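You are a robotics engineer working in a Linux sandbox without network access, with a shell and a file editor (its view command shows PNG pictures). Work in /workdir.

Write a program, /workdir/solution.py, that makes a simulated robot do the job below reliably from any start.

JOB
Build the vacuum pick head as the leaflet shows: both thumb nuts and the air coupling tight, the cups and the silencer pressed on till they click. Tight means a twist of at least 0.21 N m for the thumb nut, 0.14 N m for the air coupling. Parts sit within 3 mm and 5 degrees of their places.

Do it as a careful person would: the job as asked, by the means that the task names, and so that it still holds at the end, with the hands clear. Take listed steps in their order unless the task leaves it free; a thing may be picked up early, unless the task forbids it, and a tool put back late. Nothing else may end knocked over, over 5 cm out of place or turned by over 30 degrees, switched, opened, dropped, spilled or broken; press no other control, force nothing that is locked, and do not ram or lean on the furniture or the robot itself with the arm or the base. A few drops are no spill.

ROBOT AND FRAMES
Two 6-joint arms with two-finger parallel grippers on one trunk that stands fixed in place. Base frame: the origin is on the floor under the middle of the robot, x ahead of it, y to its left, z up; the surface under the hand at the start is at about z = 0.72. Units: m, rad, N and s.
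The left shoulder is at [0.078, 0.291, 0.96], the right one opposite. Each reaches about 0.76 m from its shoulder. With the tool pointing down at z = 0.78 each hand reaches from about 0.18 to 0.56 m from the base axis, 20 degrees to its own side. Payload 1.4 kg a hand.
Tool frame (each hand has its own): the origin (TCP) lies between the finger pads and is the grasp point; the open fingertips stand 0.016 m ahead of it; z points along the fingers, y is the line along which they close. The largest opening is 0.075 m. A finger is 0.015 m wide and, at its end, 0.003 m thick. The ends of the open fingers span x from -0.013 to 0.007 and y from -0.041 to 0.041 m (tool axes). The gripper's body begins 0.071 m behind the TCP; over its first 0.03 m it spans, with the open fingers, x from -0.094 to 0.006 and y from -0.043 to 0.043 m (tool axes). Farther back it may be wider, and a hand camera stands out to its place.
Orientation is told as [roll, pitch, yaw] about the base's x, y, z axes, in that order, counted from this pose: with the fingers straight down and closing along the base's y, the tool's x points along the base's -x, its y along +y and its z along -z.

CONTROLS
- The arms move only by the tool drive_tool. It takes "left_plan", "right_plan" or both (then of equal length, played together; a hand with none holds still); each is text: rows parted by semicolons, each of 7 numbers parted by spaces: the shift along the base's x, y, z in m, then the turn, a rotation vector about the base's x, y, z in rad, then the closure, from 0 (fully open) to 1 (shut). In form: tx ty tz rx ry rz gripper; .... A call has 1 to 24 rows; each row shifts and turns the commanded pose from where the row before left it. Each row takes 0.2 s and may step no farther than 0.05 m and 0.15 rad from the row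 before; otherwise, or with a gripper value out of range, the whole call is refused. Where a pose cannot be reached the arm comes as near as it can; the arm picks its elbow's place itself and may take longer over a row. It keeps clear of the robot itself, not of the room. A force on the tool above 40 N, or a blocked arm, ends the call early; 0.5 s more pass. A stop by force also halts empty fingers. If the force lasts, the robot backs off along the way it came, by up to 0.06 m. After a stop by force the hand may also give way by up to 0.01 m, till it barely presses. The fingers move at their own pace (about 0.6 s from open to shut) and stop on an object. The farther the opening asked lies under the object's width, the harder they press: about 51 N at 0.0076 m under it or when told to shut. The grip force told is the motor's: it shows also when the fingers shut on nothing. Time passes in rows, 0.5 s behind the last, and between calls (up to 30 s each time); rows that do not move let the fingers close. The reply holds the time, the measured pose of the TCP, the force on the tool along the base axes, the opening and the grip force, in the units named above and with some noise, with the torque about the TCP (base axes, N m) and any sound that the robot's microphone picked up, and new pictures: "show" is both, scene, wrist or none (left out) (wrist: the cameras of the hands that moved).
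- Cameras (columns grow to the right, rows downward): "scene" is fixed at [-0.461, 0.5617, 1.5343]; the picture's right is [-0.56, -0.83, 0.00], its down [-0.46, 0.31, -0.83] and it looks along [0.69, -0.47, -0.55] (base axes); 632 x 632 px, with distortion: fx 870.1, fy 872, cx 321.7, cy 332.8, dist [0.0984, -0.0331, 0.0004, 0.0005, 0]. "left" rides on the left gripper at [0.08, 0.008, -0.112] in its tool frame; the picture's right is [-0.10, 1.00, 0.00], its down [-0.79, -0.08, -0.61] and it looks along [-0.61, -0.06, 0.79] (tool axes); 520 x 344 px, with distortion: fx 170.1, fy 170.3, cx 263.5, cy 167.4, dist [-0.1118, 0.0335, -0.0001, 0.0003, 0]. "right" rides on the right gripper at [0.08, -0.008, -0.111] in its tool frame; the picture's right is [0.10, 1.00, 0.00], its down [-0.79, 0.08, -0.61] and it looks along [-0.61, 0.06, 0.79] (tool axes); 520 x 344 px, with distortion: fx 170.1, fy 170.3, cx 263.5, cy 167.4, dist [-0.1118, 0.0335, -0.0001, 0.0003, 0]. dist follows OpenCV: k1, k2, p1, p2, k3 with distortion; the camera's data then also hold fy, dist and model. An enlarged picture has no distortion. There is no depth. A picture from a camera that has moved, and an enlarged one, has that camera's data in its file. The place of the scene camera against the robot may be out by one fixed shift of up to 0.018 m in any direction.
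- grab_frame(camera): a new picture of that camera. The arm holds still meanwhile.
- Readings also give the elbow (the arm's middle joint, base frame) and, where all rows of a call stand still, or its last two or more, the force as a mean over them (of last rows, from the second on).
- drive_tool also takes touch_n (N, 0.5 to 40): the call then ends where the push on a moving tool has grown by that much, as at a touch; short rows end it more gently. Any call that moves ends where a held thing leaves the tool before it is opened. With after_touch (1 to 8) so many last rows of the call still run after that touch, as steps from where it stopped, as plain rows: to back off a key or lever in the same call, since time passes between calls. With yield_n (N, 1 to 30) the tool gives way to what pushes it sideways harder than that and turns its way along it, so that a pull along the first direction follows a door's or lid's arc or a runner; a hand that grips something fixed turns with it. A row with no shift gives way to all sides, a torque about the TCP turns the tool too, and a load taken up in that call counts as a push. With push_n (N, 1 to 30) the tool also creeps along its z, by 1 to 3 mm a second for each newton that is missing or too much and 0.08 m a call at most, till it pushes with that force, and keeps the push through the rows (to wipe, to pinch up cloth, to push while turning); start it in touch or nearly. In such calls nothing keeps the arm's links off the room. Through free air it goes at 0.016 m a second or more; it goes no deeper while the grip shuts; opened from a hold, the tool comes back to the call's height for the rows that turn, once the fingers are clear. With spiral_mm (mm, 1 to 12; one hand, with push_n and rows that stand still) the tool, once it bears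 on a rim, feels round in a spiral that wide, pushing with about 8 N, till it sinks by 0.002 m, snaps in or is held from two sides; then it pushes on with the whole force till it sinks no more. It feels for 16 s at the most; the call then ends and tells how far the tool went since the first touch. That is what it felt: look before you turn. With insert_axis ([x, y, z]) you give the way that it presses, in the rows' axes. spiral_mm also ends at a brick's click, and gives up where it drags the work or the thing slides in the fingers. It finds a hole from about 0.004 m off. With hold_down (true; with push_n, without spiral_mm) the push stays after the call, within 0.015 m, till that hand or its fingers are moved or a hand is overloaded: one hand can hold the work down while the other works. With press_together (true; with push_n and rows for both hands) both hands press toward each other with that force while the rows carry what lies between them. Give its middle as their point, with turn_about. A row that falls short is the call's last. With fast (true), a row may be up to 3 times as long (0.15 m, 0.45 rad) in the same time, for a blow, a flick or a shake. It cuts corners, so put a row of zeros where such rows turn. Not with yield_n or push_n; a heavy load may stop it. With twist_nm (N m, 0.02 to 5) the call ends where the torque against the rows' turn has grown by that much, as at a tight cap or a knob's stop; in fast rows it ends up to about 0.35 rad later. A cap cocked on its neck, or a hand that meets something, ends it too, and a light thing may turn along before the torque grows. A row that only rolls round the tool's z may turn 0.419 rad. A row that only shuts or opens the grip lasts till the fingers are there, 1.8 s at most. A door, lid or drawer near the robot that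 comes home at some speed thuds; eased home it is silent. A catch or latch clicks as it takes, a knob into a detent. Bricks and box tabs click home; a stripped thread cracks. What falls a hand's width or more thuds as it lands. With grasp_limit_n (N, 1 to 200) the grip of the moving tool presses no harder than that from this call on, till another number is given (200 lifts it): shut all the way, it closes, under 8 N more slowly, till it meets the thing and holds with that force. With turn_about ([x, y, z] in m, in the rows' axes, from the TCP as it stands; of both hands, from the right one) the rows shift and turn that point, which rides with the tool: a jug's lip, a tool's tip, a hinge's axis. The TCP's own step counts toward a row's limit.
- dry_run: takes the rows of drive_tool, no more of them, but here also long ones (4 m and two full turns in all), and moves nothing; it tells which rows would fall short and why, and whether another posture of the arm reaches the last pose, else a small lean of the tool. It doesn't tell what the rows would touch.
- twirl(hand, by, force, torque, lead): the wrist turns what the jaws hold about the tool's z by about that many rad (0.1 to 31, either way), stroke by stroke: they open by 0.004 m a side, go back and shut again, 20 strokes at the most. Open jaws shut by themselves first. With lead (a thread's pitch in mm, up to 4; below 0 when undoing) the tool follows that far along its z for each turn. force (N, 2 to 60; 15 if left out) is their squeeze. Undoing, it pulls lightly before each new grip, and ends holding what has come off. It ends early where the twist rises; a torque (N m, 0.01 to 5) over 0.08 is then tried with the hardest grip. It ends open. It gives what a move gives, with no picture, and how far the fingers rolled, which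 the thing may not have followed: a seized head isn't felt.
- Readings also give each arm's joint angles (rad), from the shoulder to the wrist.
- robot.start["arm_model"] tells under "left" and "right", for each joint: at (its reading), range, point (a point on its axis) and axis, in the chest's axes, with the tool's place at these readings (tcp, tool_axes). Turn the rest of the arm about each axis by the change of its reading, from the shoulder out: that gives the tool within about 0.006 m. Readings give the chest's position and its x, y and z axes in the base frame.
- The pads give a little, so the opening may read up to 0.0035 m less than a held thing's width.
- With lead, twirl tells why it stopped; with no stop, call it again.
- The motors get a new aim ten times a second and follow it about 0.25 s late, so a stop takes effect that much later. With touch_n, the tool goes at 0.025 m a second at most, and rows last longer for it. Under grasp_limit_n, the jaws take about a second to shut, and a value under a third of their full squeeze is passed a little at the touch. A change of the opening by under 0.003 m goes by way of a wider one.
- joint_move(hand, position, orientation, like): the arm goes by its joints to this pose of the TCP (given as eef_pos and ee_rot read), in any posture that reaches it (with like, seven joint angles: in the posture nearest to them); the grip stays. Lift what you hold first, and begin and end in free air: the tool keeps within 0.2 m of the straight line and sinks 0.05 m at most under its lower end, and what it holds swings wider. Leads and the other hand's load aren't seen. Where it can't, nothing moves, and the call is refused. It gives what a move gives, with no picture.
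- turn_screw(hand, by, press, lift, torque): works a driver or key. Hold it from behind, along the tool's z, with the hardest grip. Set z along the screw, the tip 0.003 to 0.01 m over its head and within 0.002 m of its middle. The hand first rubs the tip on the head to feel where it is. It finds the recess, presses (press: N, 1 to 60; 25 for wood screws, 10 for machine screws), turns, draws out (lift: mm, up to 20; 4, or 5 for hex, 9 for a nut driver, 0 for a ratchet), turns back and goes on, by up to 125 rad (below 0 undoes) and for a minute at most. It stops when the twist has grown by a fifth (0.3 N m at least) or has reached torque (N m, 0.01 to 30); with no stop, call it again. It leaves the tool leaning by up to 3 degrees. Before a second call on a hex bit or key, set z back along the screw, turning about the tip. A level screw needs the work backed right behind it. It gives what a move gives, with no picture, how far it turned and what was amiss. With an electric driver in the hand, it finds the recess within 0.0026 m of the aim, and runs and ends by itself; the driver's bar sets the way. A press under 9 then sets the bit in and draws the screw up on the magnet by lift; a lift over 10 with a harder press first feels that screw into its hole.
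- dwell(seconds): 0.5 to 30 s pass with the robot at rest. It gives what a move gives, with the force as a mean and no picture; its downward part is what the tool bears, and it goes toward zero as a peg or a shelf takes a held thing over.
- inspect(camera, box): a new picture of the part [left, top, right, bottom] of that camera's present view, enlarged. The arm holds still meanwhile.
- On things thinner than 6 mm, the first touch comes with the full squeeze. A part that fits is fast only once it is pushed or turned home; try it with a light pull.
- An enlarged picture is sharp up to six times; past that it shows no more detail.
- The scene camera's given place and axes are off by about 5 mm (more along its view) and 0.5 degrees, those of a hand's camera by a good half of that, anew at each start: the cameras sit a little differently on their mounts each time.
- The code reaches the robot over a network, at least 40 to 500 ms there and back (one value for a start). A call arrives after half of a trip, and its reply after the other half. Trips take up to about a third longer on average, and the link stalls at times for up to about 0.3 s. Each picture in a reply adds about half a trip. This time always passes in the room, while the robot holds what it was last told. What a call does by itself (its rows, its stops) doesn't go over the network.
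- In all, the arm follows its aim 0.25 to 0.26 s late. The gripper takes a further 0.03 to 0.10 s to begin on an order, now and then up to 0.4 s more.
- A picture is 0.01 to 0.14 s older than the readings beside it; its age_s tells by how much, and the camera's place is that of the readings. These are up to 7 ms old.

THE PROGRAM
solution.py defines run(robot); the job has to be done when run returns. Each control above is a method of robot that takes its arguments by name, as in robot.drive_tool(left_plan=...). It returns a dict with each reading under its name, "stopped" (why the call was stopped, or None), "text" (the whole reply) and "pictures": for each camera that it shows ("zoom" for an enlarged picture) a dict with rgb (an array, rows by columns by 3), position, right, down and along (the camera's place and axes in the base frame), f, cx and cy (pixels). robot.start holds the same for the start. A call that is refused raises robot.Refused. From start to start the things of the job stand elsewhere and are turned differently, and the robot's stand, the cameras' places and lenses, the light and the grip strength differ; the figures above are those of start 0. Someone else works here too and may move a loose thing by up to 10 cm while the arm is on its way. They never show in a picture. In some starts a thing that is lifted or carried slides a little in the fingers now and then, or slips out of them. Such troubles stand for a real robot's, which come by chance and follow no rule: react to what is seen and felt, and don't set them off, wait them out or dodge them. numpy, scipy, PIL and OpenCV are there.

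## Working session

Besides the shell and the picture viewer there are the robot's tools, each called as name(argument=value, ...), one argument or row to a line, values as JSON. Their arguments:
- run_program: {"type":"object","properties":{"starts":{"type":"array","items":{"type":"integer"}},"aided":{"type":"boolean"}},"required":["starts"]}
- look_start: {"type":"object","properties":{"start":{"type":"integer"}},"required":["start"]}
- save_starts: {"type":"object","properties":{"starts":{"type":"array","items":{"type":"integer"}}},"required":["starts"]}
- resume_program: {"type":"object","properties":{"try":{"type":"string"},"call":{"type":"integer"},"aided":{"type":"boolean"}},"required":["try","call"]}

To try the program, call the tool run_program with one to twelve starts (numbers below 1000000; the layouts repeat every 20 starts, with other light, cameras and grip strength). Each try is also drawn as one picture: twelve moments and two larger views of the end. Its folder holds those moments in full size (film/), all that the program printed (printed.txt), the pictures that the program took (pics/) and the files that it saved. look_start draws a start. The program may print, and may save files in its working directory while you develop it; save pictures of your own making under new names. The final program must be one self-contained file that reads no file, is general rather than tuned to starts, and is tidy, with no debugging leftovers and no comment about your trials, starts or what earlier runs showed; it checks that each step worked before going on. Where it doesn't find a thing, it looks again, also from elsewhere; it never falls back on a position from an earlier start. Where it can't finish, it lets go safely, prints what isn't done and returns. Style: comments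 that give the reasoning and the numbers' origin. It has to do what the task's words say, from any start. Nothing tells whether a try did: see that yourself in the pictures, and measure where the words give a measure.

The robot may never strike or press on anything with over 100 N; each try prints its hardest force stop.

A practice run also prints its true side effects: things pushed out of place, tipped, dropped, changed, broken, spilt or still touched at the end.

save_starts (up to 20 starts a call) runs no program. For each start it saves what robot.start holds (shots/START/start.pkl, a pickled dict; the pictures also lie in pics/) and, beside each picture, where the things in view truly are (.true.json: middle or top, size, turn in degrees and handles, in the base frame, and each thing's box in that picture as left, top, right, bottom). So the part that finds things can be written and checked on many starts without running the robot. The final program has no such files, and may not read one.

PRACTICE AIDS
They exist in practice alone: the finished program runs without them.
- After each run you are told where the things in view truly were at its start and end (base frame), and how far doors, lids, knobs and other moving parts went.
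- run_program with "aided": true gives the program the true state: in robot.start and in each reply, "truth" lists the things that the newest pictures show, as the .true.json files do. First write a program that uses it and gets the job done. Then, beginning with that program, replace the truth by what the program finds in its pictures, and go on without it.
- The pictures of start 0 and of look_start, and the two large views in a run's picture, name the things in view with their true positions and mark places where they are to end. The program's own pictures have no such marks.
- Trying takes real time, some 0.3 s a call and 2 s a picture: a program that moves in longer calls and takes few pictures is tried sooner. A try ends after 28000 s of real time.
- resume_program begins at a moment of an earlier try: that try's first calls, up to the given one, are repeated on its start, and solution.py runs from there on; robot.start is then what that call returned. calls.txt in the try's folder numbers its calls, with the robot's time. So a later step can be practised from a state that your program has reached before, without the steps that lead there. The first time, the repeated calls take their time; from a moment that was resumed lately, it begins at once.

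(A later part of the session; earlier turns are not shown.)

View /workdir/view/o.jpg

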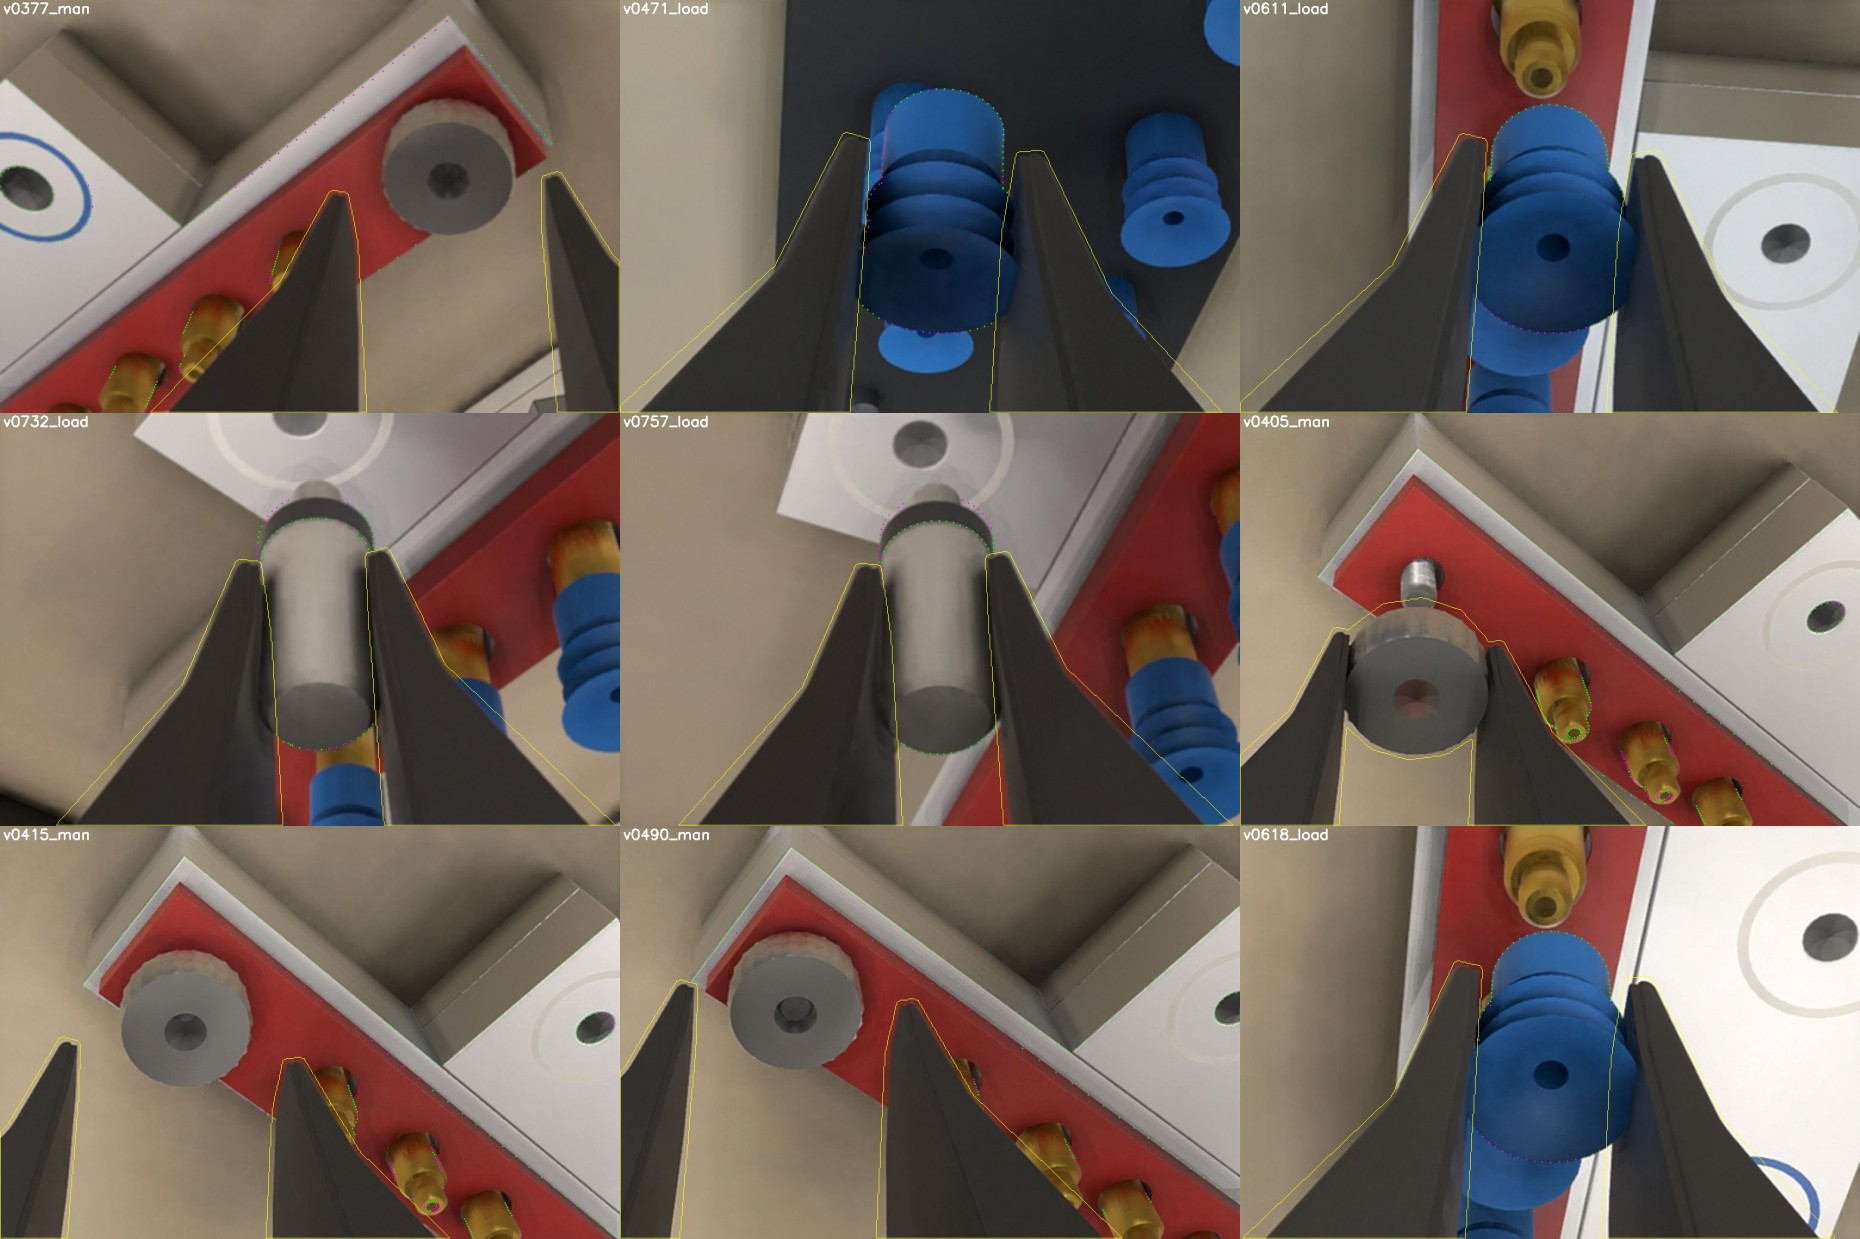

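```bash
cd /workdir && ls && wc -l src/* && cat src/p10* src/p20*
```

```text
build.py
dev
mont.py
pics
runs
shots
solution.py
src
start0
view
  111 src/p10_geometry.py
  308 src/p20_arm.py
  193 src/p30_vision.py
  174 src/p35_models.py
  173 src/p40_eyes.py
  141 src/p42_survey.py
  198 src/p45_bench.py
  341 src/p50_fitter.py
  254 src/p55_job.py
   12 src/p60_run.py
 1905 total
import math

import cv2
import numpy as np
from scipy.ndimage import map_coordinates
from scipy.spatial.transform import Rotation

MM = 0.001
DEG = math.pi / 180
UP = np.array([0.0, 0.0, 1.0])
DOWN = np.diag([-1.0, 1.0, -1.0])  # the tool's axes at roll = pitch = yaw = 0
inv = np.linalg.inv
norm = np.linalg.norm


# ---------------------------------------------------------------- poses (4 x 4 matrices)

def turn(vector):
    """Rotation matrix of a rotation vector."""
    return cv2.Rodrigues(np.asarray(vector, float))[0]


def turn_of(matrix):
    """Rotation vector of a rotation matrix."""
    return Rotation.from_matrix(matrix).as_rotvec()


def squared(axes):
    """The rotation matrix nearest to axes that were told with few digits."""
    return Rotation.from_matrix(axes).as_matrix()


def pose(place=(0, 0, 0), axes=None):
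    result = np.eye(4)
    result[:3, 3] = place
    if axes is not None:
        result[:3, :3] = axes
    return result


def flat_pose(x, y, z, yaw):
    return pose((x, y, z), turn(UP * yaw))


def axis_pose(place, axis):
    """A frame whose z lies along the axis."""
    across = np.cross(UP, axis)
    return pose(place, turn(unit(across) * math.atan2(norm(across), axis[2])))


def nudge(frame, step):
    """The frame after a step (shift, turn) along and about its own axes."""
    return frame @ pose(step[:3], turn(step[3:]))


def step_between(first, second):
    """The step for which nudge(first, step) is second."""
    change = inv(first) @ second
    return np.r_[change[:3, 3], turn_of(change[:3, :3])]


def gap(first, second):
    """The shift and turn from one pose to another, in the base's axes."""
    return np.r_[second[:3, 3] - first[:3, 3], turn_of(second[:3, :3] @ first[:3, :3].T)]


def shifted(frame, shift):
    """The frame moved along the base's axes."""
    return pose(frame[:3, 3] + shift, frame[:3, :3])


def carry(frame, points):
    return np.asarray(points) @ frame[:3, :3].T + frame[:3, 3]


def unit(vectors):
    return vectors / np.maximum(norm(vectors, axis=-1, keepdims=True), 1e-12)


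def wrap(angle):
    return (angle + math.pi) % (2 * math.pi) - math.pi


def heading(vector):
    return math.atan2(vector[1], vector[0])


def toward(yaw):
    return np.array([math.cos(yaw), math.sin(yaw), 0.0])


def leaning(yaw, lean):
    """Axes with a level y, leant so that their lower end points toward yaw."""
    return turn(UP * yaw) @ turn((0, -lean, 0))


def tool_axes(yaw, lean):
    return leaning(yaw, lean) @ DOWN


def spread(shift, angle):
    """Covariance of a step, from standard deviations in mm and degrees (one or three each)."""
    return np.diag(np.r_[np.ones(3) * shift * MM, np.ones(3) * angle * DEG] ** 2)


def spread_about(frame, pivot, shift, angle):
    """The same for a frame that is in doubt along and about the axes of another frame."""
    local = inv(frame) @ pivot
    axes, place = local[:3, :3], local[:3, 3]
    effect = np.block([[axes, np.cross(place, axes.T).T], [np.zeros((3, 3)), axes]])
    return effect @ spread(shift, angle) @ effect.T
# ---------------------------------------------------------------- the arms

TABLE = 0.72  # the frame that all estimates share is tied to the table at this height
JOINTS = [0, 1, 3, 4, 5, 6]  # the third of the seven readings belongs to no real joint
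FULL_OPENING = 75 * MM
TRAVEL_HEIGHT = 0.875  # a held stem then passes 2 cm over the finished head

# How the true joints differ from the motors' readings, fitted to pictures of the manifold.
SAG = np.array([0, -2.6, 0.1, -6.5, -7.4, 0]) * DEG  # per metre of the hand's lever about the joint
HAND_WEIGHT_AT = np.array([-44, 0, -130]) * MM
BACKLASH = np.array([2.3, 0, 0, 0, 1.4, 0.65]) * 1e-3  # rad to either side
BACKLASH_TRAVEL = 0.003  # rad that the motor goes from the middle of the play to its end
STIFFNESS = np.array([80, 80, 80, 10, 10, 10])  # N m per rad that a command leads its joint


class Trouble(Exception):
    """A step that could not be done."""


class Missing(Trouble):
    """A thing is not where it was thought to be."""


class Linkage:
    """Kinematics of one arm, as its motors read it."""

    def __init__(self, start, side):
        model = start["arm_model"][side]
        chest = np.array(start["chest position"])
        self.zero = np.array(model["at"])[JOINTS]
        self.points = np.array(model["point"])[JOINTS] + chest
        self.axes = unit(np.array(model["axis"])[JOINTS])
        self.low, self.high = np.array(model["range"])[JOINTS].T
        self.tool = pose(chest + model["tcp"], squared(np.transpose(model["tool_axes"])))
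        self.foot = self.points[0]
        self.mirror = -np.sign(self.axes[0, 2])  # the right arm counts its swivels the other way

    def forward(self, joints):
        """The tool's pose, and the Jacobian of its shift and turn in base axes."""
        frame = np.eye(4)
        axes, points = np.empty((6, 3)), np.empty((6, 3))
        for i, angle in enumerate(joints - self.zero):
            axes[i], points[i] = frame[:3, :3] @ self.axes[i], carry(frame, self.points[i])
            spin = turn(self.axes[i] * angle)
            frame = frame @ pose(self.points[i] - spin @ self.points[i], spin)
        frame = frame @ self.tool
        return frame, np.vstack([np.cross(axes, frame[:3, 3] - points).T, axes.T])

    def inverse(self, target, joints=None):
        """The joint angles for a pose with the elbow up, or None if it is out of reach."""
        if joints is None:
            bearing = heading(target[:3, 3] - 0.2 * target[:3, 2] - self.foot)
            roll = wrap(heading(target[:3, 1]) - 90 * DEG - bearing)
            joints = np.array([-self.mirror * bearing, 0.7, 1.4, 0.8, 1.57, self.mirror * roll])
        joints = joints.copy()
        for _ in range(20):
            frame, jacobian = self.forward(joints)
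            miss = gap(frame, target)
            if np.abs(miss).max() < 1e-6:
                return joints
            change = jacobian.T @ np.linalg.solve(jacobian @ jacobian.T + 1e-6 * np.eye(6), miss)
            joints += change * min(1, 0.4 / np.abs(change).max())
            joints[2] = max(joints[2], 0.3)  # the elbow is straight at 0.24 rad
        return None

    def slack(self, joints):
        """How far (rad) the posture is from a joint's stop or from a stretched elbow."""
        return min((joints - self.low).min(), (self.high - joints).min(), (joints[2] - 0.45) / 2)


class Belief:
    """A Kalman filter over what is unknown about both arms and the manifold's place.

    Each arm has 15 numbers: six joint offsets, the shift of its foot, and a small rest of the
    tool's pose that is forgotten as the arm moves. The last three are the manifold's x, y and yaw.
    """

    ARM = np.r_[np.array([1.5, 0.4, 0.6, 2, 3.5, 3]) * DEG, np.array([8, 4, 3]) * MM, [0.5 * MM] * 3, [0.15 * DEG] * 3]
    MANIFOLD = slice(30, 33)

    def __init__(self):
        self.mean = np.zeros(33)
        self.mean[[1, 16]] = -1.1 * DEG  # the shoulder always hangs that much beside its reading
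        self.cov = np.diag(np.r_[self.ARM, self.ARM, 1, 1, 1] ** 2)

    def fade(self, part, keep, deviations):
        """Keeps that share of some numbers and makes up the rest with fresh doubt."""
        self.mean[part] *= keep
        self.cov[part] *= keep
        self.cov[:, part] *= keep
        self.cov[part, part] += np.diag(np.square(deviations)) * (1 - keep ** 2)

    def update(self, effect, expected, step, information):
        """Takes in a fitted pose: effect maps the state to it, expected was its covariance before."""
        shared = self.cov @ effect.T
        self.mean += shared @ np.linalg.solve(expected, step)
        self.cov -= shared @ information @ np.linalg.solve(np.eye(6) + expected @ information, shared.T)
        self.cov = (self.cov + self.cov.T) / 2

    @property
    def manifold(self):
        x, y, yaw = self.mean[self.MANIFOLD]
        return flat_pose(x, y, TABLE + MANIFOLD_HEIGHT, yaw)

    def place_manifold(self, frame, shift, angle):
        """Starts afresh on the manifold's place, with that doubt in mm and degrees."""
        self.fade(self.MANIFOLD, 0, [shift * MM, shift * MM, angle * DEG])
        self.mean[self.MANIFOLD] = frame[0, 3], frame[1, 3], heading(frame[:3, 0])

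    def jostle_manifold(self, shift, angle):
        """Adds to the doubt about the manifold's place, as it lies loose and has been worked on."""
        self.cov[self.MANIFOLD, self.MANIFOLD] += np.diag([shift * MM, shift * MM, angle * DEG]) ** 2


class Arm:
    """Moves one hand by its true pose, which is the reading corrected by the belief."""

    def __init__(self, robot, side, belief):
        self.robot, self.side, self.belief = robot, side, belief
        self.sign = 1 if side == "left" else -1
        self.part = slice(0, 15) if side == "left" else slice(15, 30)
        self.linkage = Linkage(robot.start, side)
        self.joints = np.array(robot.start[side + "_joint angles"])[JOINTS]
        self.play = np.zeros(6)  # where each joint is in its backlash, -1 to 1
        self.lead = np.zeros(6)  # by how much the command leads each joint
        self.told_opening = FULL_OPENING
        self.settled = True
        self.heard = ""
        self.read(robot.start)
        self.command = self.joints.copy()

    def read(self, reply):
        value = lambda name: reply[f"{self.side}_{name}"]
        told = pose(value("eef_pos"), Rotation.from_euler("xyz", value("ee_rot")).as_matrix() @ DOWN)
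        # The pose is told with more digits than the joint angles.
        rounded = np.array(value("joint angles"))[JOINTS]
        joints = self.linkage.inverse(told, rounded)
        joints = rounded if joints is None else joints
        moved = joints - self.joints
        self.joints = joints
        self.play = np.clip(self.play + moved / BACKLASH_TRAVEL, -1, 1)
        self.opening = value("gripper_width")
        self.force = np.array(reply.get(f"{self.side}_mean force", value("force")))  #DBG
        self.twist = value("moment")[2]
        self.heard += str(reply.get("heard", ""))
        way = np.abs(moved).sum()
        first = self.part.start
        self.belief.fade(slice(first + 9, first + 15), math.exp(-way / 0.6), Belief.ARM[9:])
        self.belief.fade(slice(first, first + 6), 1 - 1e-4 * min(way, 1), Belief.ARM[:6])

    def true_pose(self, joints, errors=None, play=0):
        errors = self.belief.mean[self.part] if errors is None else errors
        frame, jacobian = self.linkage.forward(joints)
        lever = jacobian[2] + np.cross(jacobian[3:].T, frame[:3, :3] @ HAND_WEIGHT_AT)[:, 2]
        frame = self.linkage.forward(joints + errors[:6] + SAG * lever - BACKLASH * play)[0]
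        return nudge(shifted(frame, errors[6:9]), errors[9:])

    @property
    def pose(self):
        return self.true_pose(self.joints, play=self.play)

    def joints_for(self, target, guess=None, play=0):
        """The readings at which the tool truly has this pose, or None."""
        joints = self.linkage.inverse(target, guess) if guess is None else guess
        for _ in range(3):
            if joints is None:
                return None
            joints = self.linkage.inverse(self.linkage.forward(joints)[0] @ inv(self.true_pose(joints, play=play)) @ target, joints)
        return joints

    def slack_at(self, target):
        # The wrist lies 0.17 m behind the tool's origin; a quick test spares most hopeless searches.
        joints = None if self.distance(carry(target, -0.17 * UP)) > 0.54 else self.joints_for(target)
        return -math.inf if joints is None else self.linkage.slack(joints)

    def reach(self, target, guess=None, play=0):
        joints = self.joints_for(target, guess, play)
        if joints is None or self.linkage.slack(joints) < -0.08:
            raise Trouble(f"the {self.side} hand cannot reach {target[:3, 3].round(3)}")
        return joints

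    def nearby(self, target):
        """The readings for a pose so near that the backlash stays as it is."""
        return self.reach(target, self.joints, self.play)

    def bearing(self, point):
        return heading(point - self.linkage.foot)

    def distance(self, points):
        return norm((points - self.linkage.foot)[..., :2], axis=-1)

    def call(self, name, **arguments):
        reply = getattr(self.robot, name)(**arguments)
        LOG(self, name, arguments, reply)  #DBG
        return reply

    def play_rows(self, path, openings, **options):
        """Commands the joints along a path, one row to each posture and opening."""
        frames = [self.linkage.forward(joints)[0] for joints in [self.command] + path]
        rows = [" ".join(f"{v:.6f}" for v in (*gap(a, b), 1 - opening / FULL_OPENING))
                for a, b, opening in zip(frames, frames[1:], openings)]
        for first in range(0, len(rows), 24):
            reply = self.call("drive_tool", **{self.side + "_plan": ";".join(rows[first:first + 24])}, **options)
            self.command, self.told_opening = path[:first + 24][-1], openings[:first + 24][-1]
            self.read(reply)
            self.settled = False
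            if reply["stopped"] or "out of reach" in reply["text"]:
                self.command = self.joints.copy()  # the robot goes on from where it has got to
                if reply["stopped"] or first + 24 < len(rows):
                    raise Trouble(f"the {self.side} hand was stopped: {reply['stopped'] or 'out of reach'}")

    def drive(self, path, opening=None, still=0, **options):
        """Goes through the postures in rows of allowed length, and then stands for so many rows."""
        corners = [self.command] + list(path)
        path = [joints for a, b in zip(corners, corners[1:]) for joints in self.between(a, b, 0.048)]
        path += corners[-1:] * still
        self.play_rows(path, [self.told_opening if opening is None else opening] * len(path), **options)

    def between(self, first, last, stride):
        """Postures from one to another whose rows keep within the stride and the limit on turns."""
        count = 1
        while True:
            path = np.linspace(first, last, count + 1)
            frames = [self.linkage.forward(joints)[0] for joints in path]
            steps = np.array([gap(a, b) for a, b in zip(frames, frames[1:])])
            excess = max(norm(steps[:, :3], axis=1).max() / stride, norm(steps[:, 3:], axis=1).max() / 0.135)
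            if excess <= 1:
                return list(path[1:])
            count = max(count + 1, int(count * excess))

    def route(self, targets, stride):
        """Postures along straight lines through true poses; the joints share out the turning."""
        path, joints, place = [], self.joints, self.pose[:3, 3]
        for target in targets:
            leg = self.between(joints, self.reach(target), stride)
            for count, posture in enumerate(leg, 1):
                frame = self.true_pose(posture)
                frame[:3, 3] = place + (target[:3, 3] - place) * count / len(leg)
                straight = self.joints_for(frame, posture)
                if straight is not None and self.linkage.slack(straight) > 0:
                    posture = straight
                path += self.between(joints, posture, stride * 1.1)
                joints = posture
            place = target[:3, 3]
        return path

    def move(self, *targets, stride=0.04, **options):
        """Goes through the poses; the arm comes to rest some millimetres off the last."""
        path = np.array(self.route(targets, stride))
        path += (self.command - self.joints) * np.linspace(1, 0, len(path) + 1)[1:, None]
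        self.drive(path, **options)
        self.lead = 0.7 * (self.command - self.joints)

    def correct(self, target, stride=0.01, **options):
        """A short step to the pose, with the command leading by what the joints have trailed so far.

        Every move ends with a fresh scatter of about 0.6 mm, so the lead is a running mean.
        """
        self.drive(self.between(self.command, self.nearby(target) + self.lead, stride), **options)
        self.lead += 0.45 * (self.command - self.joints - self.lead)

    def line_up(self, target, tolerance, **options):
        """Corrects until the tool is that near to the vertical through the pose, four times at most."""
        for _ in range(4):
            self.correct(target, **options)
            if norm(gap(self.pose, target)[:2]) < tolerance:
                return

    def effort(self, force, point):
        """The lead of the joints' commands with which the hand presses down on a point with that force."""
        jacobian = self.linkage.forward(self.joints)[1]
        return -force * jacobian.T @ np.r_[UP, np.cross(point - self.pose[:3, 3], UP)] / STIFFNESS

    def relax(self):
        """Takes the command back to where the arm is, so that it no longer presses."""
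        self.lead = np.zeros(6)
        self.drive(self.between(self.command, self.joints, 0.025))

    def grip(self, opening, **options):
        self.drive([], opening=opening, still=2, **options)

    def eased(self, target):
        """The pose, leant outward as far as it takes to reach it."""
        across = np.cross(toward(self.bearing(target[:3, 3])), UP)
        for lean in np.arange(0, 40, 3) * DEG:
            leant = pose(target[:3, 3], turn(across * lean) @ target[:3, :3])
            if self.slack_at(leant) > 0.03:
                return leant
        return target

    def travel(self, target, **options):
        """Goes up, across and down to a pose."""
        height = max(TRAVEL_HEIGHT, target[2, 3])
        corners = [self.eased(shifted(end, UP * (min(height, end[2, 3] + 0.13) - end[2, 3])))
                   for end in (self.pose, target) if end[2, 3] < height - 0.01]
        self.move(*corners, target, **options)

    def park(self):
        """Gets out of the other arm's way, high over the near corner of the table."""
        home = pose((0.22, 0.4 * self.sign, 0.95), DOWN)
        if norm(gap(self.pose, home)[:3]) > 0.05:
            self.travel(home)

    def settle(self):
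        """Lets the arm come to rest, so that the readings fit the next picture."""
        if not self.settled:
            self.read(self.call("dwell", seconds=0.5))
            self.settled = True
```

```bash
cd /workdir && cat src/p30* src/p35*
```

```text
# ---------------------------------------------------------------- pictures and edge fitting

# Colours are divided by the table's, which takes out the light and the camera's cast. Each
# channel below is then zero on the table and high on one kind of thing.
LIGHT, METAL, BRASS, RED, BLUE = range(5)
CHANNELS = np.array([[1 / 3, 1 / 3, 1 / 3], [-1, 0, 1], [0, 1, -1], [1, -4 / 3, 1 / 3], [-4 / 3, 0, 1]], np.float32)


def camera_pose(picture):
    return pose(picture["position"], squared(np.c_[picture["right"], picture["down"], picture["along"]]))


def table_tint(rgb):
    """The table's colour: the median of all that is beige in a wide view."""
    colours = rgb.reshape(-1, 3) + 1.0
    red, green, blue = colours.T
    beige = (red > 70) & (red < 250) & (blue > 0.55 * red) & (blue < 0.86 * red) & (green > 0.75 * red) & (green > blue)
    return np.median(colours[beige], axis=0)


class Shot:
    """An enlarged picture. Its mask marks what hides the things that are looked for."""

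    def __init__(self, picture, tint, camera):
        self.rgb, self.camera = picture["rgb"], camera
        self.focal, self.centre = picture["f"], np.array([picture["cx"], picture["cy"]])
        self.tint = tint  #DBG
        image = self.rgb.astype(np.float32) / np.float32(tint)
        self.channels = np.moveaxis(cv2.GaussianBlur(image, (0, 0), 0.7) @ CHANNELS.T, 2, 0)
        self.mask = np.zeros(self.rgb.shape[:2], np.uint8)

    def pixels(self, points):
        """Where points of the camera's frame show."""
        return points[..., :2] / np.maximum(points[..., 2:], 0.01) * self.focal + self.centre

    def cover(self, mask, points, margin=3):
        """Marks the convex hull of points of the camera's frame."""
        points = points[points[:, 2] > 0.02]
        if len(points) > 2:
            hull = cv2.convexHull(self.pixels(points).round().astype(np.int32))
            cv2.fillConvexPoly(mask, hull, 1)
            cv2.polylines(mask, [hull], True, 1, 2 * margin)

    def hide(self, points, margin=3):
        """Masks the convex hull of points of the room."""
        self.cover(self.mask, carry(inv(self.camera), points), margin)

    def sample(self, channel, pixels):
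        """A channel's values at pixels; not a number outside the picture."""
        channel = np.broadcast_to(channel, pixels.shape[:-1])
        return map_coordinates(self.channels, [channel, pixels[..., 1], pixels[..., 0]], order=1, cval=np.nan)


def edge_points(points, tangents, outward, channel, rise):
    """Rows that describe edges: rise is 1 where the channel rises outward, -1 where it falls, else 0."""
    count = len(points)
    return np.c_[points, np.broadcast_to(tangents, (count, 3)), np.broadcast_to(outward, (count, 3)),
                 np.broadcast_to(channel, count), np.broadcast_to(rise, count)]


NO_EDGES = np.zeros((0, 11))


def circle_edges(centre, radius, channel, rise, count=24):
    """A level circle, given in mm."""
    angles = np.arange(count) * 2 * math.pi / count
    outward = np.c_[np.cos(angles), np.sin(angles), np.zeros(count)]
    return edge_points((centre + radius * outward) * MM, np.cross(UP, outward), outward, channel, rise)


def line_edges(first, last, outward, channel, rise, pitch=3):
    """A straight edge, given in mm."""
    first, last = np.array(first, float), np.array(last, float)
    count = max(1, int(norm(last - first) / pitch))
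    share = (np.arange(count)[:, None] + 0.5) / count
    return edge_points((first + share * (last - first)) * MM, unit(last - first), outward, channel, rise)


def moved_edges(frame, edges):
    axes = frame[:3, :3].T
    return np.c_[carry(frame, edges[:, :3]), edges[:, 3:6] @ axes, edges[:, 6:9] @ axes, edges[:, 9:]]


def above(edges, height):
    return edges[edges[:, 2] > height]


def flattened(edges, eye):
    """The edges, moved along the lines of sight into the plane z = 0."""
    drop = lambda points: eye + (points - eye) * eye[2] / (eye[2] - points[:, 2:])
    points = drop(edges[:, :3])
    along = unit(drop(edges[:, :3] + 1e-4 * edges[:, 3:6]) - points)
    across = np.cross(along, UP)
    across *= np.sign((across * (drop(edges[:, :3] + 1e-4 * edges[:, 6:9]) - points)).sum(axis=1, keepdims=True))
    return np.c_[points, along, across, edges[:, 9:]]


def unmasked(shot, frame, edges, mask):
    """The edges that lie in the picture and are not hidden."""
    pixels = shot.pixels(carry(frame, edges[:, :3]))
    return edges[map_coordinates(mask, pixels[:, ::-1].T, order=0, cval=1) == 0]


def edge_normals(shot, frame, edges):
    """The edges' pixels, and their outward normals in the picture."""
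    seen = moved_edges(frame, edges)
    pixels = shot.pixels(seen[:, :3])
    along = unit(shot.pixels(seen[:, :3] + 1e-4 * seen[:, 3:6]) - pixels)
    normals = np.c_[along[:, 1], -along[:, 0]]
    outward = shot.pixels(seen[:, :3] + 1e-4 * seen[:, 6:9]) - pixels
    return pixels, normals * np.where((outward * normals).sum(axis=1) < 0, -1, 1)[:, None]


def nearest_steps(shot, edges, pixels, normals, reach):
    """Along each normal, the offset of the best step within reach, and whether there is one."""
    offsets = np.arange(-reach - 1.5, reach + 1.6, 0.5)
    values = shot.sample(edges[:, 9:10], pixels[:, None] + offsets[:, None] * normals[:, None])
    slopes = np.nan_to_num(values[:, 2:] - values[:, :-2])
    slopes = np.where(edges[:, 10:] == 0, np.abs(slopes), slopes * edges[:, 10:])
    before, here, after = slopes[:, :-2], slopes[:, 1:-1], slopes[:, 2:]
    offsets = offsets[2:-2]
    peaks = np.where((here >= before) & (here >= after), here, 0)
    best = np.arange(len(edges)), (peaks / (1 + (offsets / reach) ** 2)).argmax(axis=1)
    between = 0.25 * (before[best] - after[best]) / np.minimum(before[best] - 2 * here[best] + after[best], -1e-6)
    return offsets[best[1]] + np.clip(between, -0.5, 0.5), peaks[best] > 0.012  # the grain stays below that


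class Fit:
    """The pose (in the camera's frame) at which a model's edges lie on the picture's.

    model(frame) gives the edges that show at that pose. The search along the edges' normals
    narrows through the reaches (pixels), and the guess with its covariance counts as a prior.
    """

    def __init__(self, shot, guess, cov, model, reaches, start=None):
        self.frame = guess if start is None else start
        self.information, self.hits, self.share = np.zeros((6, 6)), 0, 0.0
        prior = inv(cov)
        for reach in reaches:
            edges = model(self.frame)
            if len(edges) < 8:
                return
            pixels, normals = edge_normals(shot, self.frame, edges)
            offsets, found = nearest_steps(shot, edges, pixels, normals, reach)
            targets = pixels + normals * offsets[:, None]
            for _ in range(3):
                points = carry(self.frame, edges[:, :3])
                pixels = shot.pixels(points)
                misses = ((targets - pixels) * normals).sum(axis=1)
                by_shift = np.c_[normals * shot.focal, -((pixels - shot.centre) * normals).sum(axis=1)]
                by_shift = by_shift / np.maximum(points[:, 2:], 0.01) @ self.frame[:3, :3]
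                jacobian = np.c_[by_shift, np.cross(edges[:, :3], by_shift)]
                weights = found / (1 + (2.5 * misses / reach) ** 2) ** 2
                information = jacobian.T @ (jacobian * weights[:, None])
                pull = jacobian.T @ (weights * misses) - prior @ step_between(guess, self.frame)
                self.frame = nudge(self.frame, np.linalg.solve(information + prior, pull))
        self.edges, self.good = edges, found & (np.abs(misses) < 1.2)
        self.information, self.hits, self.share = information, int(self.good.sum()), self.good.mean()
        self.cov = inv(information + prior)
        self.pixels = pixels  #DBG


def search_plane(shot, plane, edges, span, yaws, cell):
    """The level pose, near that of the plane, where a flat model's edges agree best with the picture.

    The picture is redrawn as seen from straight above, so that a shift is a plain correlation.
    Returns the mean agreement (up to 1) and the pose in the camera's frame.
    """
    half = int(norm(edges[:, :2], axis=1).max() / cell) + 2
    grid = np.arange(-half - int(span / cell), half + int(span / cell) + 1) * cell
    x, y = np.meshgrid(grid, grid)
    source = shot.pixels(carry(plane, np.stack([x, y, 0 * x], axis=-1))).astype(np.float32)
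    redraw = lambda image: cv2.remap(image, source, None, cv2.INTER_LINEAR)
    valid = cv2.erode(redraw(1 - shot.mask), np.ones((5, 5)))
    slopes = {}
    for channel in np.unique(edges[:, 9]).astype(int):
        above = cv2.GaussianBlur(redraw(shot.channels[channel]), (0, 0), 1.3)
        slope = np.dstack([cv2.Sobel(above, -1, 1, 0), cv2.Sobel(above, -1, 0, 1)]) / 8
        strong = 0.04 if channel == LIGHT else 0.02  # slopes beyond this count all the same
        slopes[channel] = slope * (valid / (norm(slope, axis=2) + strong))[..., None]
    best = -1, None
    for yaw in yaws:
        turned = moved_edges(flat_pose(0, 0, 0, yaw), edges)
        columns, rows = (turned[:, :2] / cell).round().astype(int).T + half
        agreement = 0
        for channel, slope in slopes.items():
            template = np.zeros((2 * half + 1, 2 * half + 1, 2), np.float32)
            np.add.at(template, (rows, columns), turned[:, 6:8] * turned[:, 10:] * (turned[:, 9:10] == channel))
            agreement += cv2.matchTemplate(slope.astype(np.float32), template, cv2.TM_CCORR)
        _, value, _, (column, row) = cv2.minMaxLoc(agreement)
        if value / len(edges) > best[0]:
            best = value / len(edges), plane @ flat_pose(grid[column + half], grid[row + half], 0, yaw)
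    return best
# ---------------------------------------------------------------- the things, measured in pictures (mm)

class Turned:
    """A turned part. Its frame stands in the middle of its lower end, with z along its axis.

    profile: (z, radius, channel) from the bottom up; the channel belongs to the stretch below.
    rings: (z, radius, channel, rise) of circles that show from above.
    paint: (z, radius, colour) of spots on the side that faces the eye; the first has its main colour.
    The fingers take it above grip_from when it stands, and at its waist when it lies. Let go at a
    tilt of up to sway (degrees, two thirds of the angle at which it would topple), it rights itself.
    """

    def __init__(self, name, profile, rings, paint, grip_radius, grip_from, waist, sway=0):
        self.name, self.paint = name, paint
        self.heights, self.radii = np.array([row[:2] for row in profile], float).T * MM
        self.channels = [row[2] for row in profile]
        self.length, self.radius = self.heights[-1], self.radii.max()
        self.grip_radius, self.grip_from, self.waist = grip_radius * MM, grip_from * MM, waist * MM
        self.sway = sway * DEG
        self.rings = np.vstack([NO_EDGES] + [circle_edges((0, 0, z), r, *look, count=int(8 + 5 * r))
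                                             for z, r, *look in rings])
        angles = np.arange(12) * math.pi / 6
        self.hull = np.array([(r * math.cos(a), r * math.sin(a), z)
                              for z, r in zip(self.heights, self.radii) for a in angles])

    def blocked(self, points, eye, both_ways):
        """Whether the lines of sight through these points pass through the part."""
        lengths = np.arange(-40 if both_ways else 1, 40, 0.7) * MM
        line = points[:, None] + lengths[:, None] * unit(eye - points)[:, None]
        room = np.interp(line[..., 2], self.heights, self.radii, left=0, right=0)
        return (np.hypot(line[..., 0], line[..., 1]) < room - 0.15 * MM).any(axis=1)

    def edges(self, eye):
        """The outline and the rings, as seen from a point of the part's own frame."""
        corners = np.c_[np.r_[0, self.radii, 0], np.r_[self.heights[0], self.heights, self.length]]
        runs = np.diff(corners, axis=0)
        faces = unit(np.c_[runs[:, 1], -runs[:, 0]])  # outward normals, as (radial, axial)
        channels = self.channels + self.channels[-1:]
        rows = []
        for i, ((radial, axial), run) in enumerate(zip(faces, runs)):
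            # A face turns away from the eye along two lines.
            if radial > 0.05:
                count = max(1, int(norm(run) / MM))
                r, z = (corners[i] + run * (np.arange(count)[:, None] + 0.5) / count).T
                cosine = (r - axial * (eye[2] - z) / radial) / max(norm(eye[:2]), 1e-6)
                r, z, cosine = (v[np.abs(cosine) < 1] for v in (r, z, cosine))
                for side in (-1, 1):
                    angles = heading(eye) + side * np.arccos(cosine)
                    out = np.c_[np.cos(angles), np.sin(angles), 0 * angles]
                    rows.append((out * r[:, None] + UP * z[:, None], out * radial + UP * axial, channels[i]))
            # A rim is an outline where just one of its two faces is seen.
            if i and runs[i - 1, 0] * run[1] > runs[i - 1, 1] * run[0]:
                r, z = corners[i]
                angles = np.arange(0, 2 * math.pi, MM / r)
                out = np.c_[np.cos(angles), np.sin(angles), 0 * angles]
                points = out * r + UP * z
                below, above = (out * a + UP * b for a, b in faces[i - 1:i + 1])
                facing = [((eye - points) * normal).sum(axis=1, keepdims=True) for normal in (below, above)]
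                rim = (facing[0] * facing[1] < 0)[:, 0]
                outward = unit(below * np.abs(facing[1]) + above * np.abs(facing[0]))
                rows.append((points[rim], outward[rim], channels[i if radial > 0.05 else i - 1]))
        outline = np.vstack([NO_EDGES] + [
            edge_points(points, unit(np.cross(outward, eye - points)), outward, channel, 0 if channel == LIGHT else -1)
            for points, outward, channel in rows if channel is not None])
        rings = self.rings[self.rings[:, 2] < eye[2]]
        return np.vstack([outline[~self.blocked(outline[:, :3], eye, True)],
                          rings[~self.blocked(rings[:, :3] + 0.2 * MM * UP, eye, False)]])


STEM = Turned("stem", [(0, 4.4, BRASS), (1.5, 5.9, BRASS), (4.5, 5.9, BRASS), (12, 5.9, None), (20, 5.9, BRASS),
                       (20, 9, BRASS), (24, 9, BRASS), (24, 5.8, BRASS), (44.6, 5.8, BRASS), (46, 4.3, BRASS),
                       (46, 3.3, BRASS), (50, 3.3, BRASS), (50, 3.65, BRASS), (52.7, 3.65, BRASS), (54, 2.5, BRASS)],
              [(54, 1.5, LIGHT, 1)],
              [(32, 5.8, BRASS), (17, 5.9, BRASS), (23, 9, BRASS), (41, 5.8, BRASS), (51, 3, BRASS)],
              grip_radius=5.5, grip_from=26.5, waist=36)
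CUP = Turned("cup", [(0, 7.4, BLUE), (10, 7.4, BLUE), (11, 6.2, BLUE), (13.5, 8.8, BLUE), (16, 6.2, BLUE),
                     (18.5, 8.8, BLUE), (21, 6.2, BLUE), (24, 10, BLUE)],
             [(20.5, 2, BLUE, 1)], [(12, 7.4, BLUE), (3, 7.4, BLUE), (22, 8, BLUE), (23, -8, BLUE)],
             grip_radius=9, grip_from=7, waist=15, sway=20)
NUT = Turned("nut", [(0, 9.3, None), (4, 9.3, None), (4, 13.7, None), (14.2, 13.7, None), (15, 13.2, None)],
             [(15, 4.4, LIGHT, 0), (15, 13.2, LIGHT, 0)], [(15, 9, METAL), (15, -9, METAL)],
             grip_radius=14, grip_from=4, waist=9.5, sway=30)
COUPLING = Turned("coupling", [(0, 6, None), (8, 6, None), (8, 12.8, LIGHT), (21, 12.8, LIGHT), (22, 12, None),
                               (22, 8.6, None), (23, 8.6, None), (33.5, 8.6, BLUE), (34.5, 8.6, None), (34.5, 6, None),
                               (36.2, 6, None), (36.2, 9, BLUE), (40, 9, BLUE)],
                  [(40, 4, BLUE, 0)], [(33, 8.6, BLUE), (26, 8.6, BLUE), (40, -7, BLUE), (22, 11, METAL)],
                  grip_radius=13, grip_from=11, waist=34, sway=10)
SILENCER = Turned("silencer", [(0, 3, None), (1, 3.9, None), (12, 3.9, None), (12, 8.5, LIGHT), (17, 8.5, LIGHT),
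                               (17, 8, None), (46.3, 8, LIGHT), (48, 6.5, LIGHT)],
                  [(17.2, 8, LIGHT, -1)], [(33, 8, METAL), (21, 8, METAL), (44, 8, METAL), (47, -5, METAL)],
                  grip_radius=8, grip_from=24, waist=36)

TIGHT = {NUT: 0.21, COUPLING: 0.14}  # N m, from the job
CLICKING = CUP, SILENCER
PITCH = 1.25 * MM  # of both threads

# The manifold's frame lies in the middle of its bar's top face, x along the bar, the block at -y.
MANIFOLD_HEIGHT = 34 * MM
HOLES = [-80, -48, -16, 16, 48, 80]
STUDS = [-126, 126]
AIR_IN, EXHAUST = (-32, -52), (32, -52)
MANIFOLD_OUTLINE = [(142, 20), (-142, 20), (-142, -20), (-54, -20), (-54, -72), (54, -72), (54, -20), (142, -20)]


def outline_edges(corners, channel, rise):
    corners = [np.r_[corner, 0.0] for corner in corners]
    return np.vstack([line_edges(a, b, np.cross(unit(b - a), UP), channel, rise)
                      for a, b in zip(corners, corners[1:] + corners[:1])])


MANIFOLD_EDGES = np.vstack([circle_edges((x, 0, 0), 6.4, LIGHT, 1) for x in HOLES] + [
    circle_edges((*AIR_IN, 0), 6.4, LIGHT, 1), circle_edges((*EXHAUST, 0), 4.43, LIGHT, 1, 18),
    circle_edges((*AIR_IN, 0.2), 16.05, BLUE, -1, 32), circle_edges((*AIR_IN, 0.2), 13.86, BLUE, 1, 32),
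    outline_edges(MANIFOLD_OUTLINE, METAL, -1)])

STUD = Turned("stud", [(0, 8, None), (4, 8, None), (4, 4, None), (24, 4, None)], [], [],
              grip_radius=4, grip_from=13.5, waist=19)


class Keeper:
    """The red plate. Its frame lies in the middle of its lower face, x along it."""

    name = "keeper"
    half_size = np.array([141, 15]) * MM
    length, radius = 8 * MM, 15 * MM  # its height and half its width
    grip_radius, grip_from, waist, sway = 15 * MM, 1 * MM, 4 * MM, 0
    hull = np.array([(x, y, z) for x in np.linspace(-141, 141, 13) for y in (-15, 15) for z in (0, 8)]) * MM
    holes = np.vstack([circle_edges((x, 0, 8), 6.9 if x in HOLES else 4.9, RED, 1, 20) for x in HOLES + STUDS])

    def edges(self, eye):
        """The holes and the outline, which runs along the foot of those sides that face the eye."""
        corners = np.array([(141, 15, 0), (-141, 15, 0), (-141, -15, 0), (141, -15, 0)], float)
        rows = [self.holes]
        for a, b in zip(corners, np.roll(corners, -1, axis=0)):
            outward = np.cross(unit(b - a), UP)
            height = UP * (0 if (eye - a * MM) @ outward > 0 else 8)
            rows.append(line_edges(a + height, b + height, outward, RED, -1))
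        return np.vstack(rows)


KEEPER = Keeper()

# A finger's outline as its camera sees it: x, the distance outward from the pad, and z of the tool.
FINGER = np.array([(-44, 2.1, -26), (-21, 0.3, -1.5), (-5.3, 0, 15.1), (5.7, 0.1, 15.4), (6.1, 2.7, 15.5),
                   (6, 5.5, 0.4), (5.9, 7.8, -12), (5.8, 18.8, -38.2)])
FINGER_ROOT = np.array([(6, 0, -70), (6, 36, -70), (-90, 0, -70), (-90, 30, -70)])


def finger_points(points, opening, side):
    """Points of one finger in the tool's frame, in mm."""
    return (points + (0, opening / MM / 2, 0)) * (1, side, 1)


def finger_edges(opening):
    rows = []
    for side in (-1, 1):
        corners = finger_points(FINGER, opening, side)
        outward = [(0, -side, 0)] * 3 + [(0, 0, 1)] + [(0, side, 0)] * 3
        rows += [line_edges(a, b, out, LIGHT, 1, pitch=1) for a, b, out in zip(corners, corners[1:], outward)]
    return np.vstack(rows)


def hand_points(opening):
    """Points over the fingers, the gripper's body and the camera, in the tool's frame."""
    finger = []
    for z in np.r_[np.arange(15.5, -20, -3), np.arange(-24, -72, -8)]:
        thick = np.interp(-z, [-15.5, -0.4, 12, 38, 70], [3, 5.5, 7.8, 18.8, 36])
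        far = np.interp(-z, [-15.5, 1.5, 70], [-5.3, -21, -90])
        for x in np.linspace(6, far, 6):
            finger += [(x, 0, z), (x, thick * np.interp(-x, [10, 60], [1, 0.6]), z)]
    fingers = [finger_points(np.array(finger), opening, side) for side in (-1, 1)]
    body = [(x, y, -71) for x in np.linspace(-94, 6, 6) for y in np.linspace(-50, 50, 6)]
    camera = [(x, y, z) for x, z in ((68, -118), (90, -102), (108, -124)) for y in (-24, -8, 8, 24)]
    return np.vstack(fingers + [body, camera]) * MM
```

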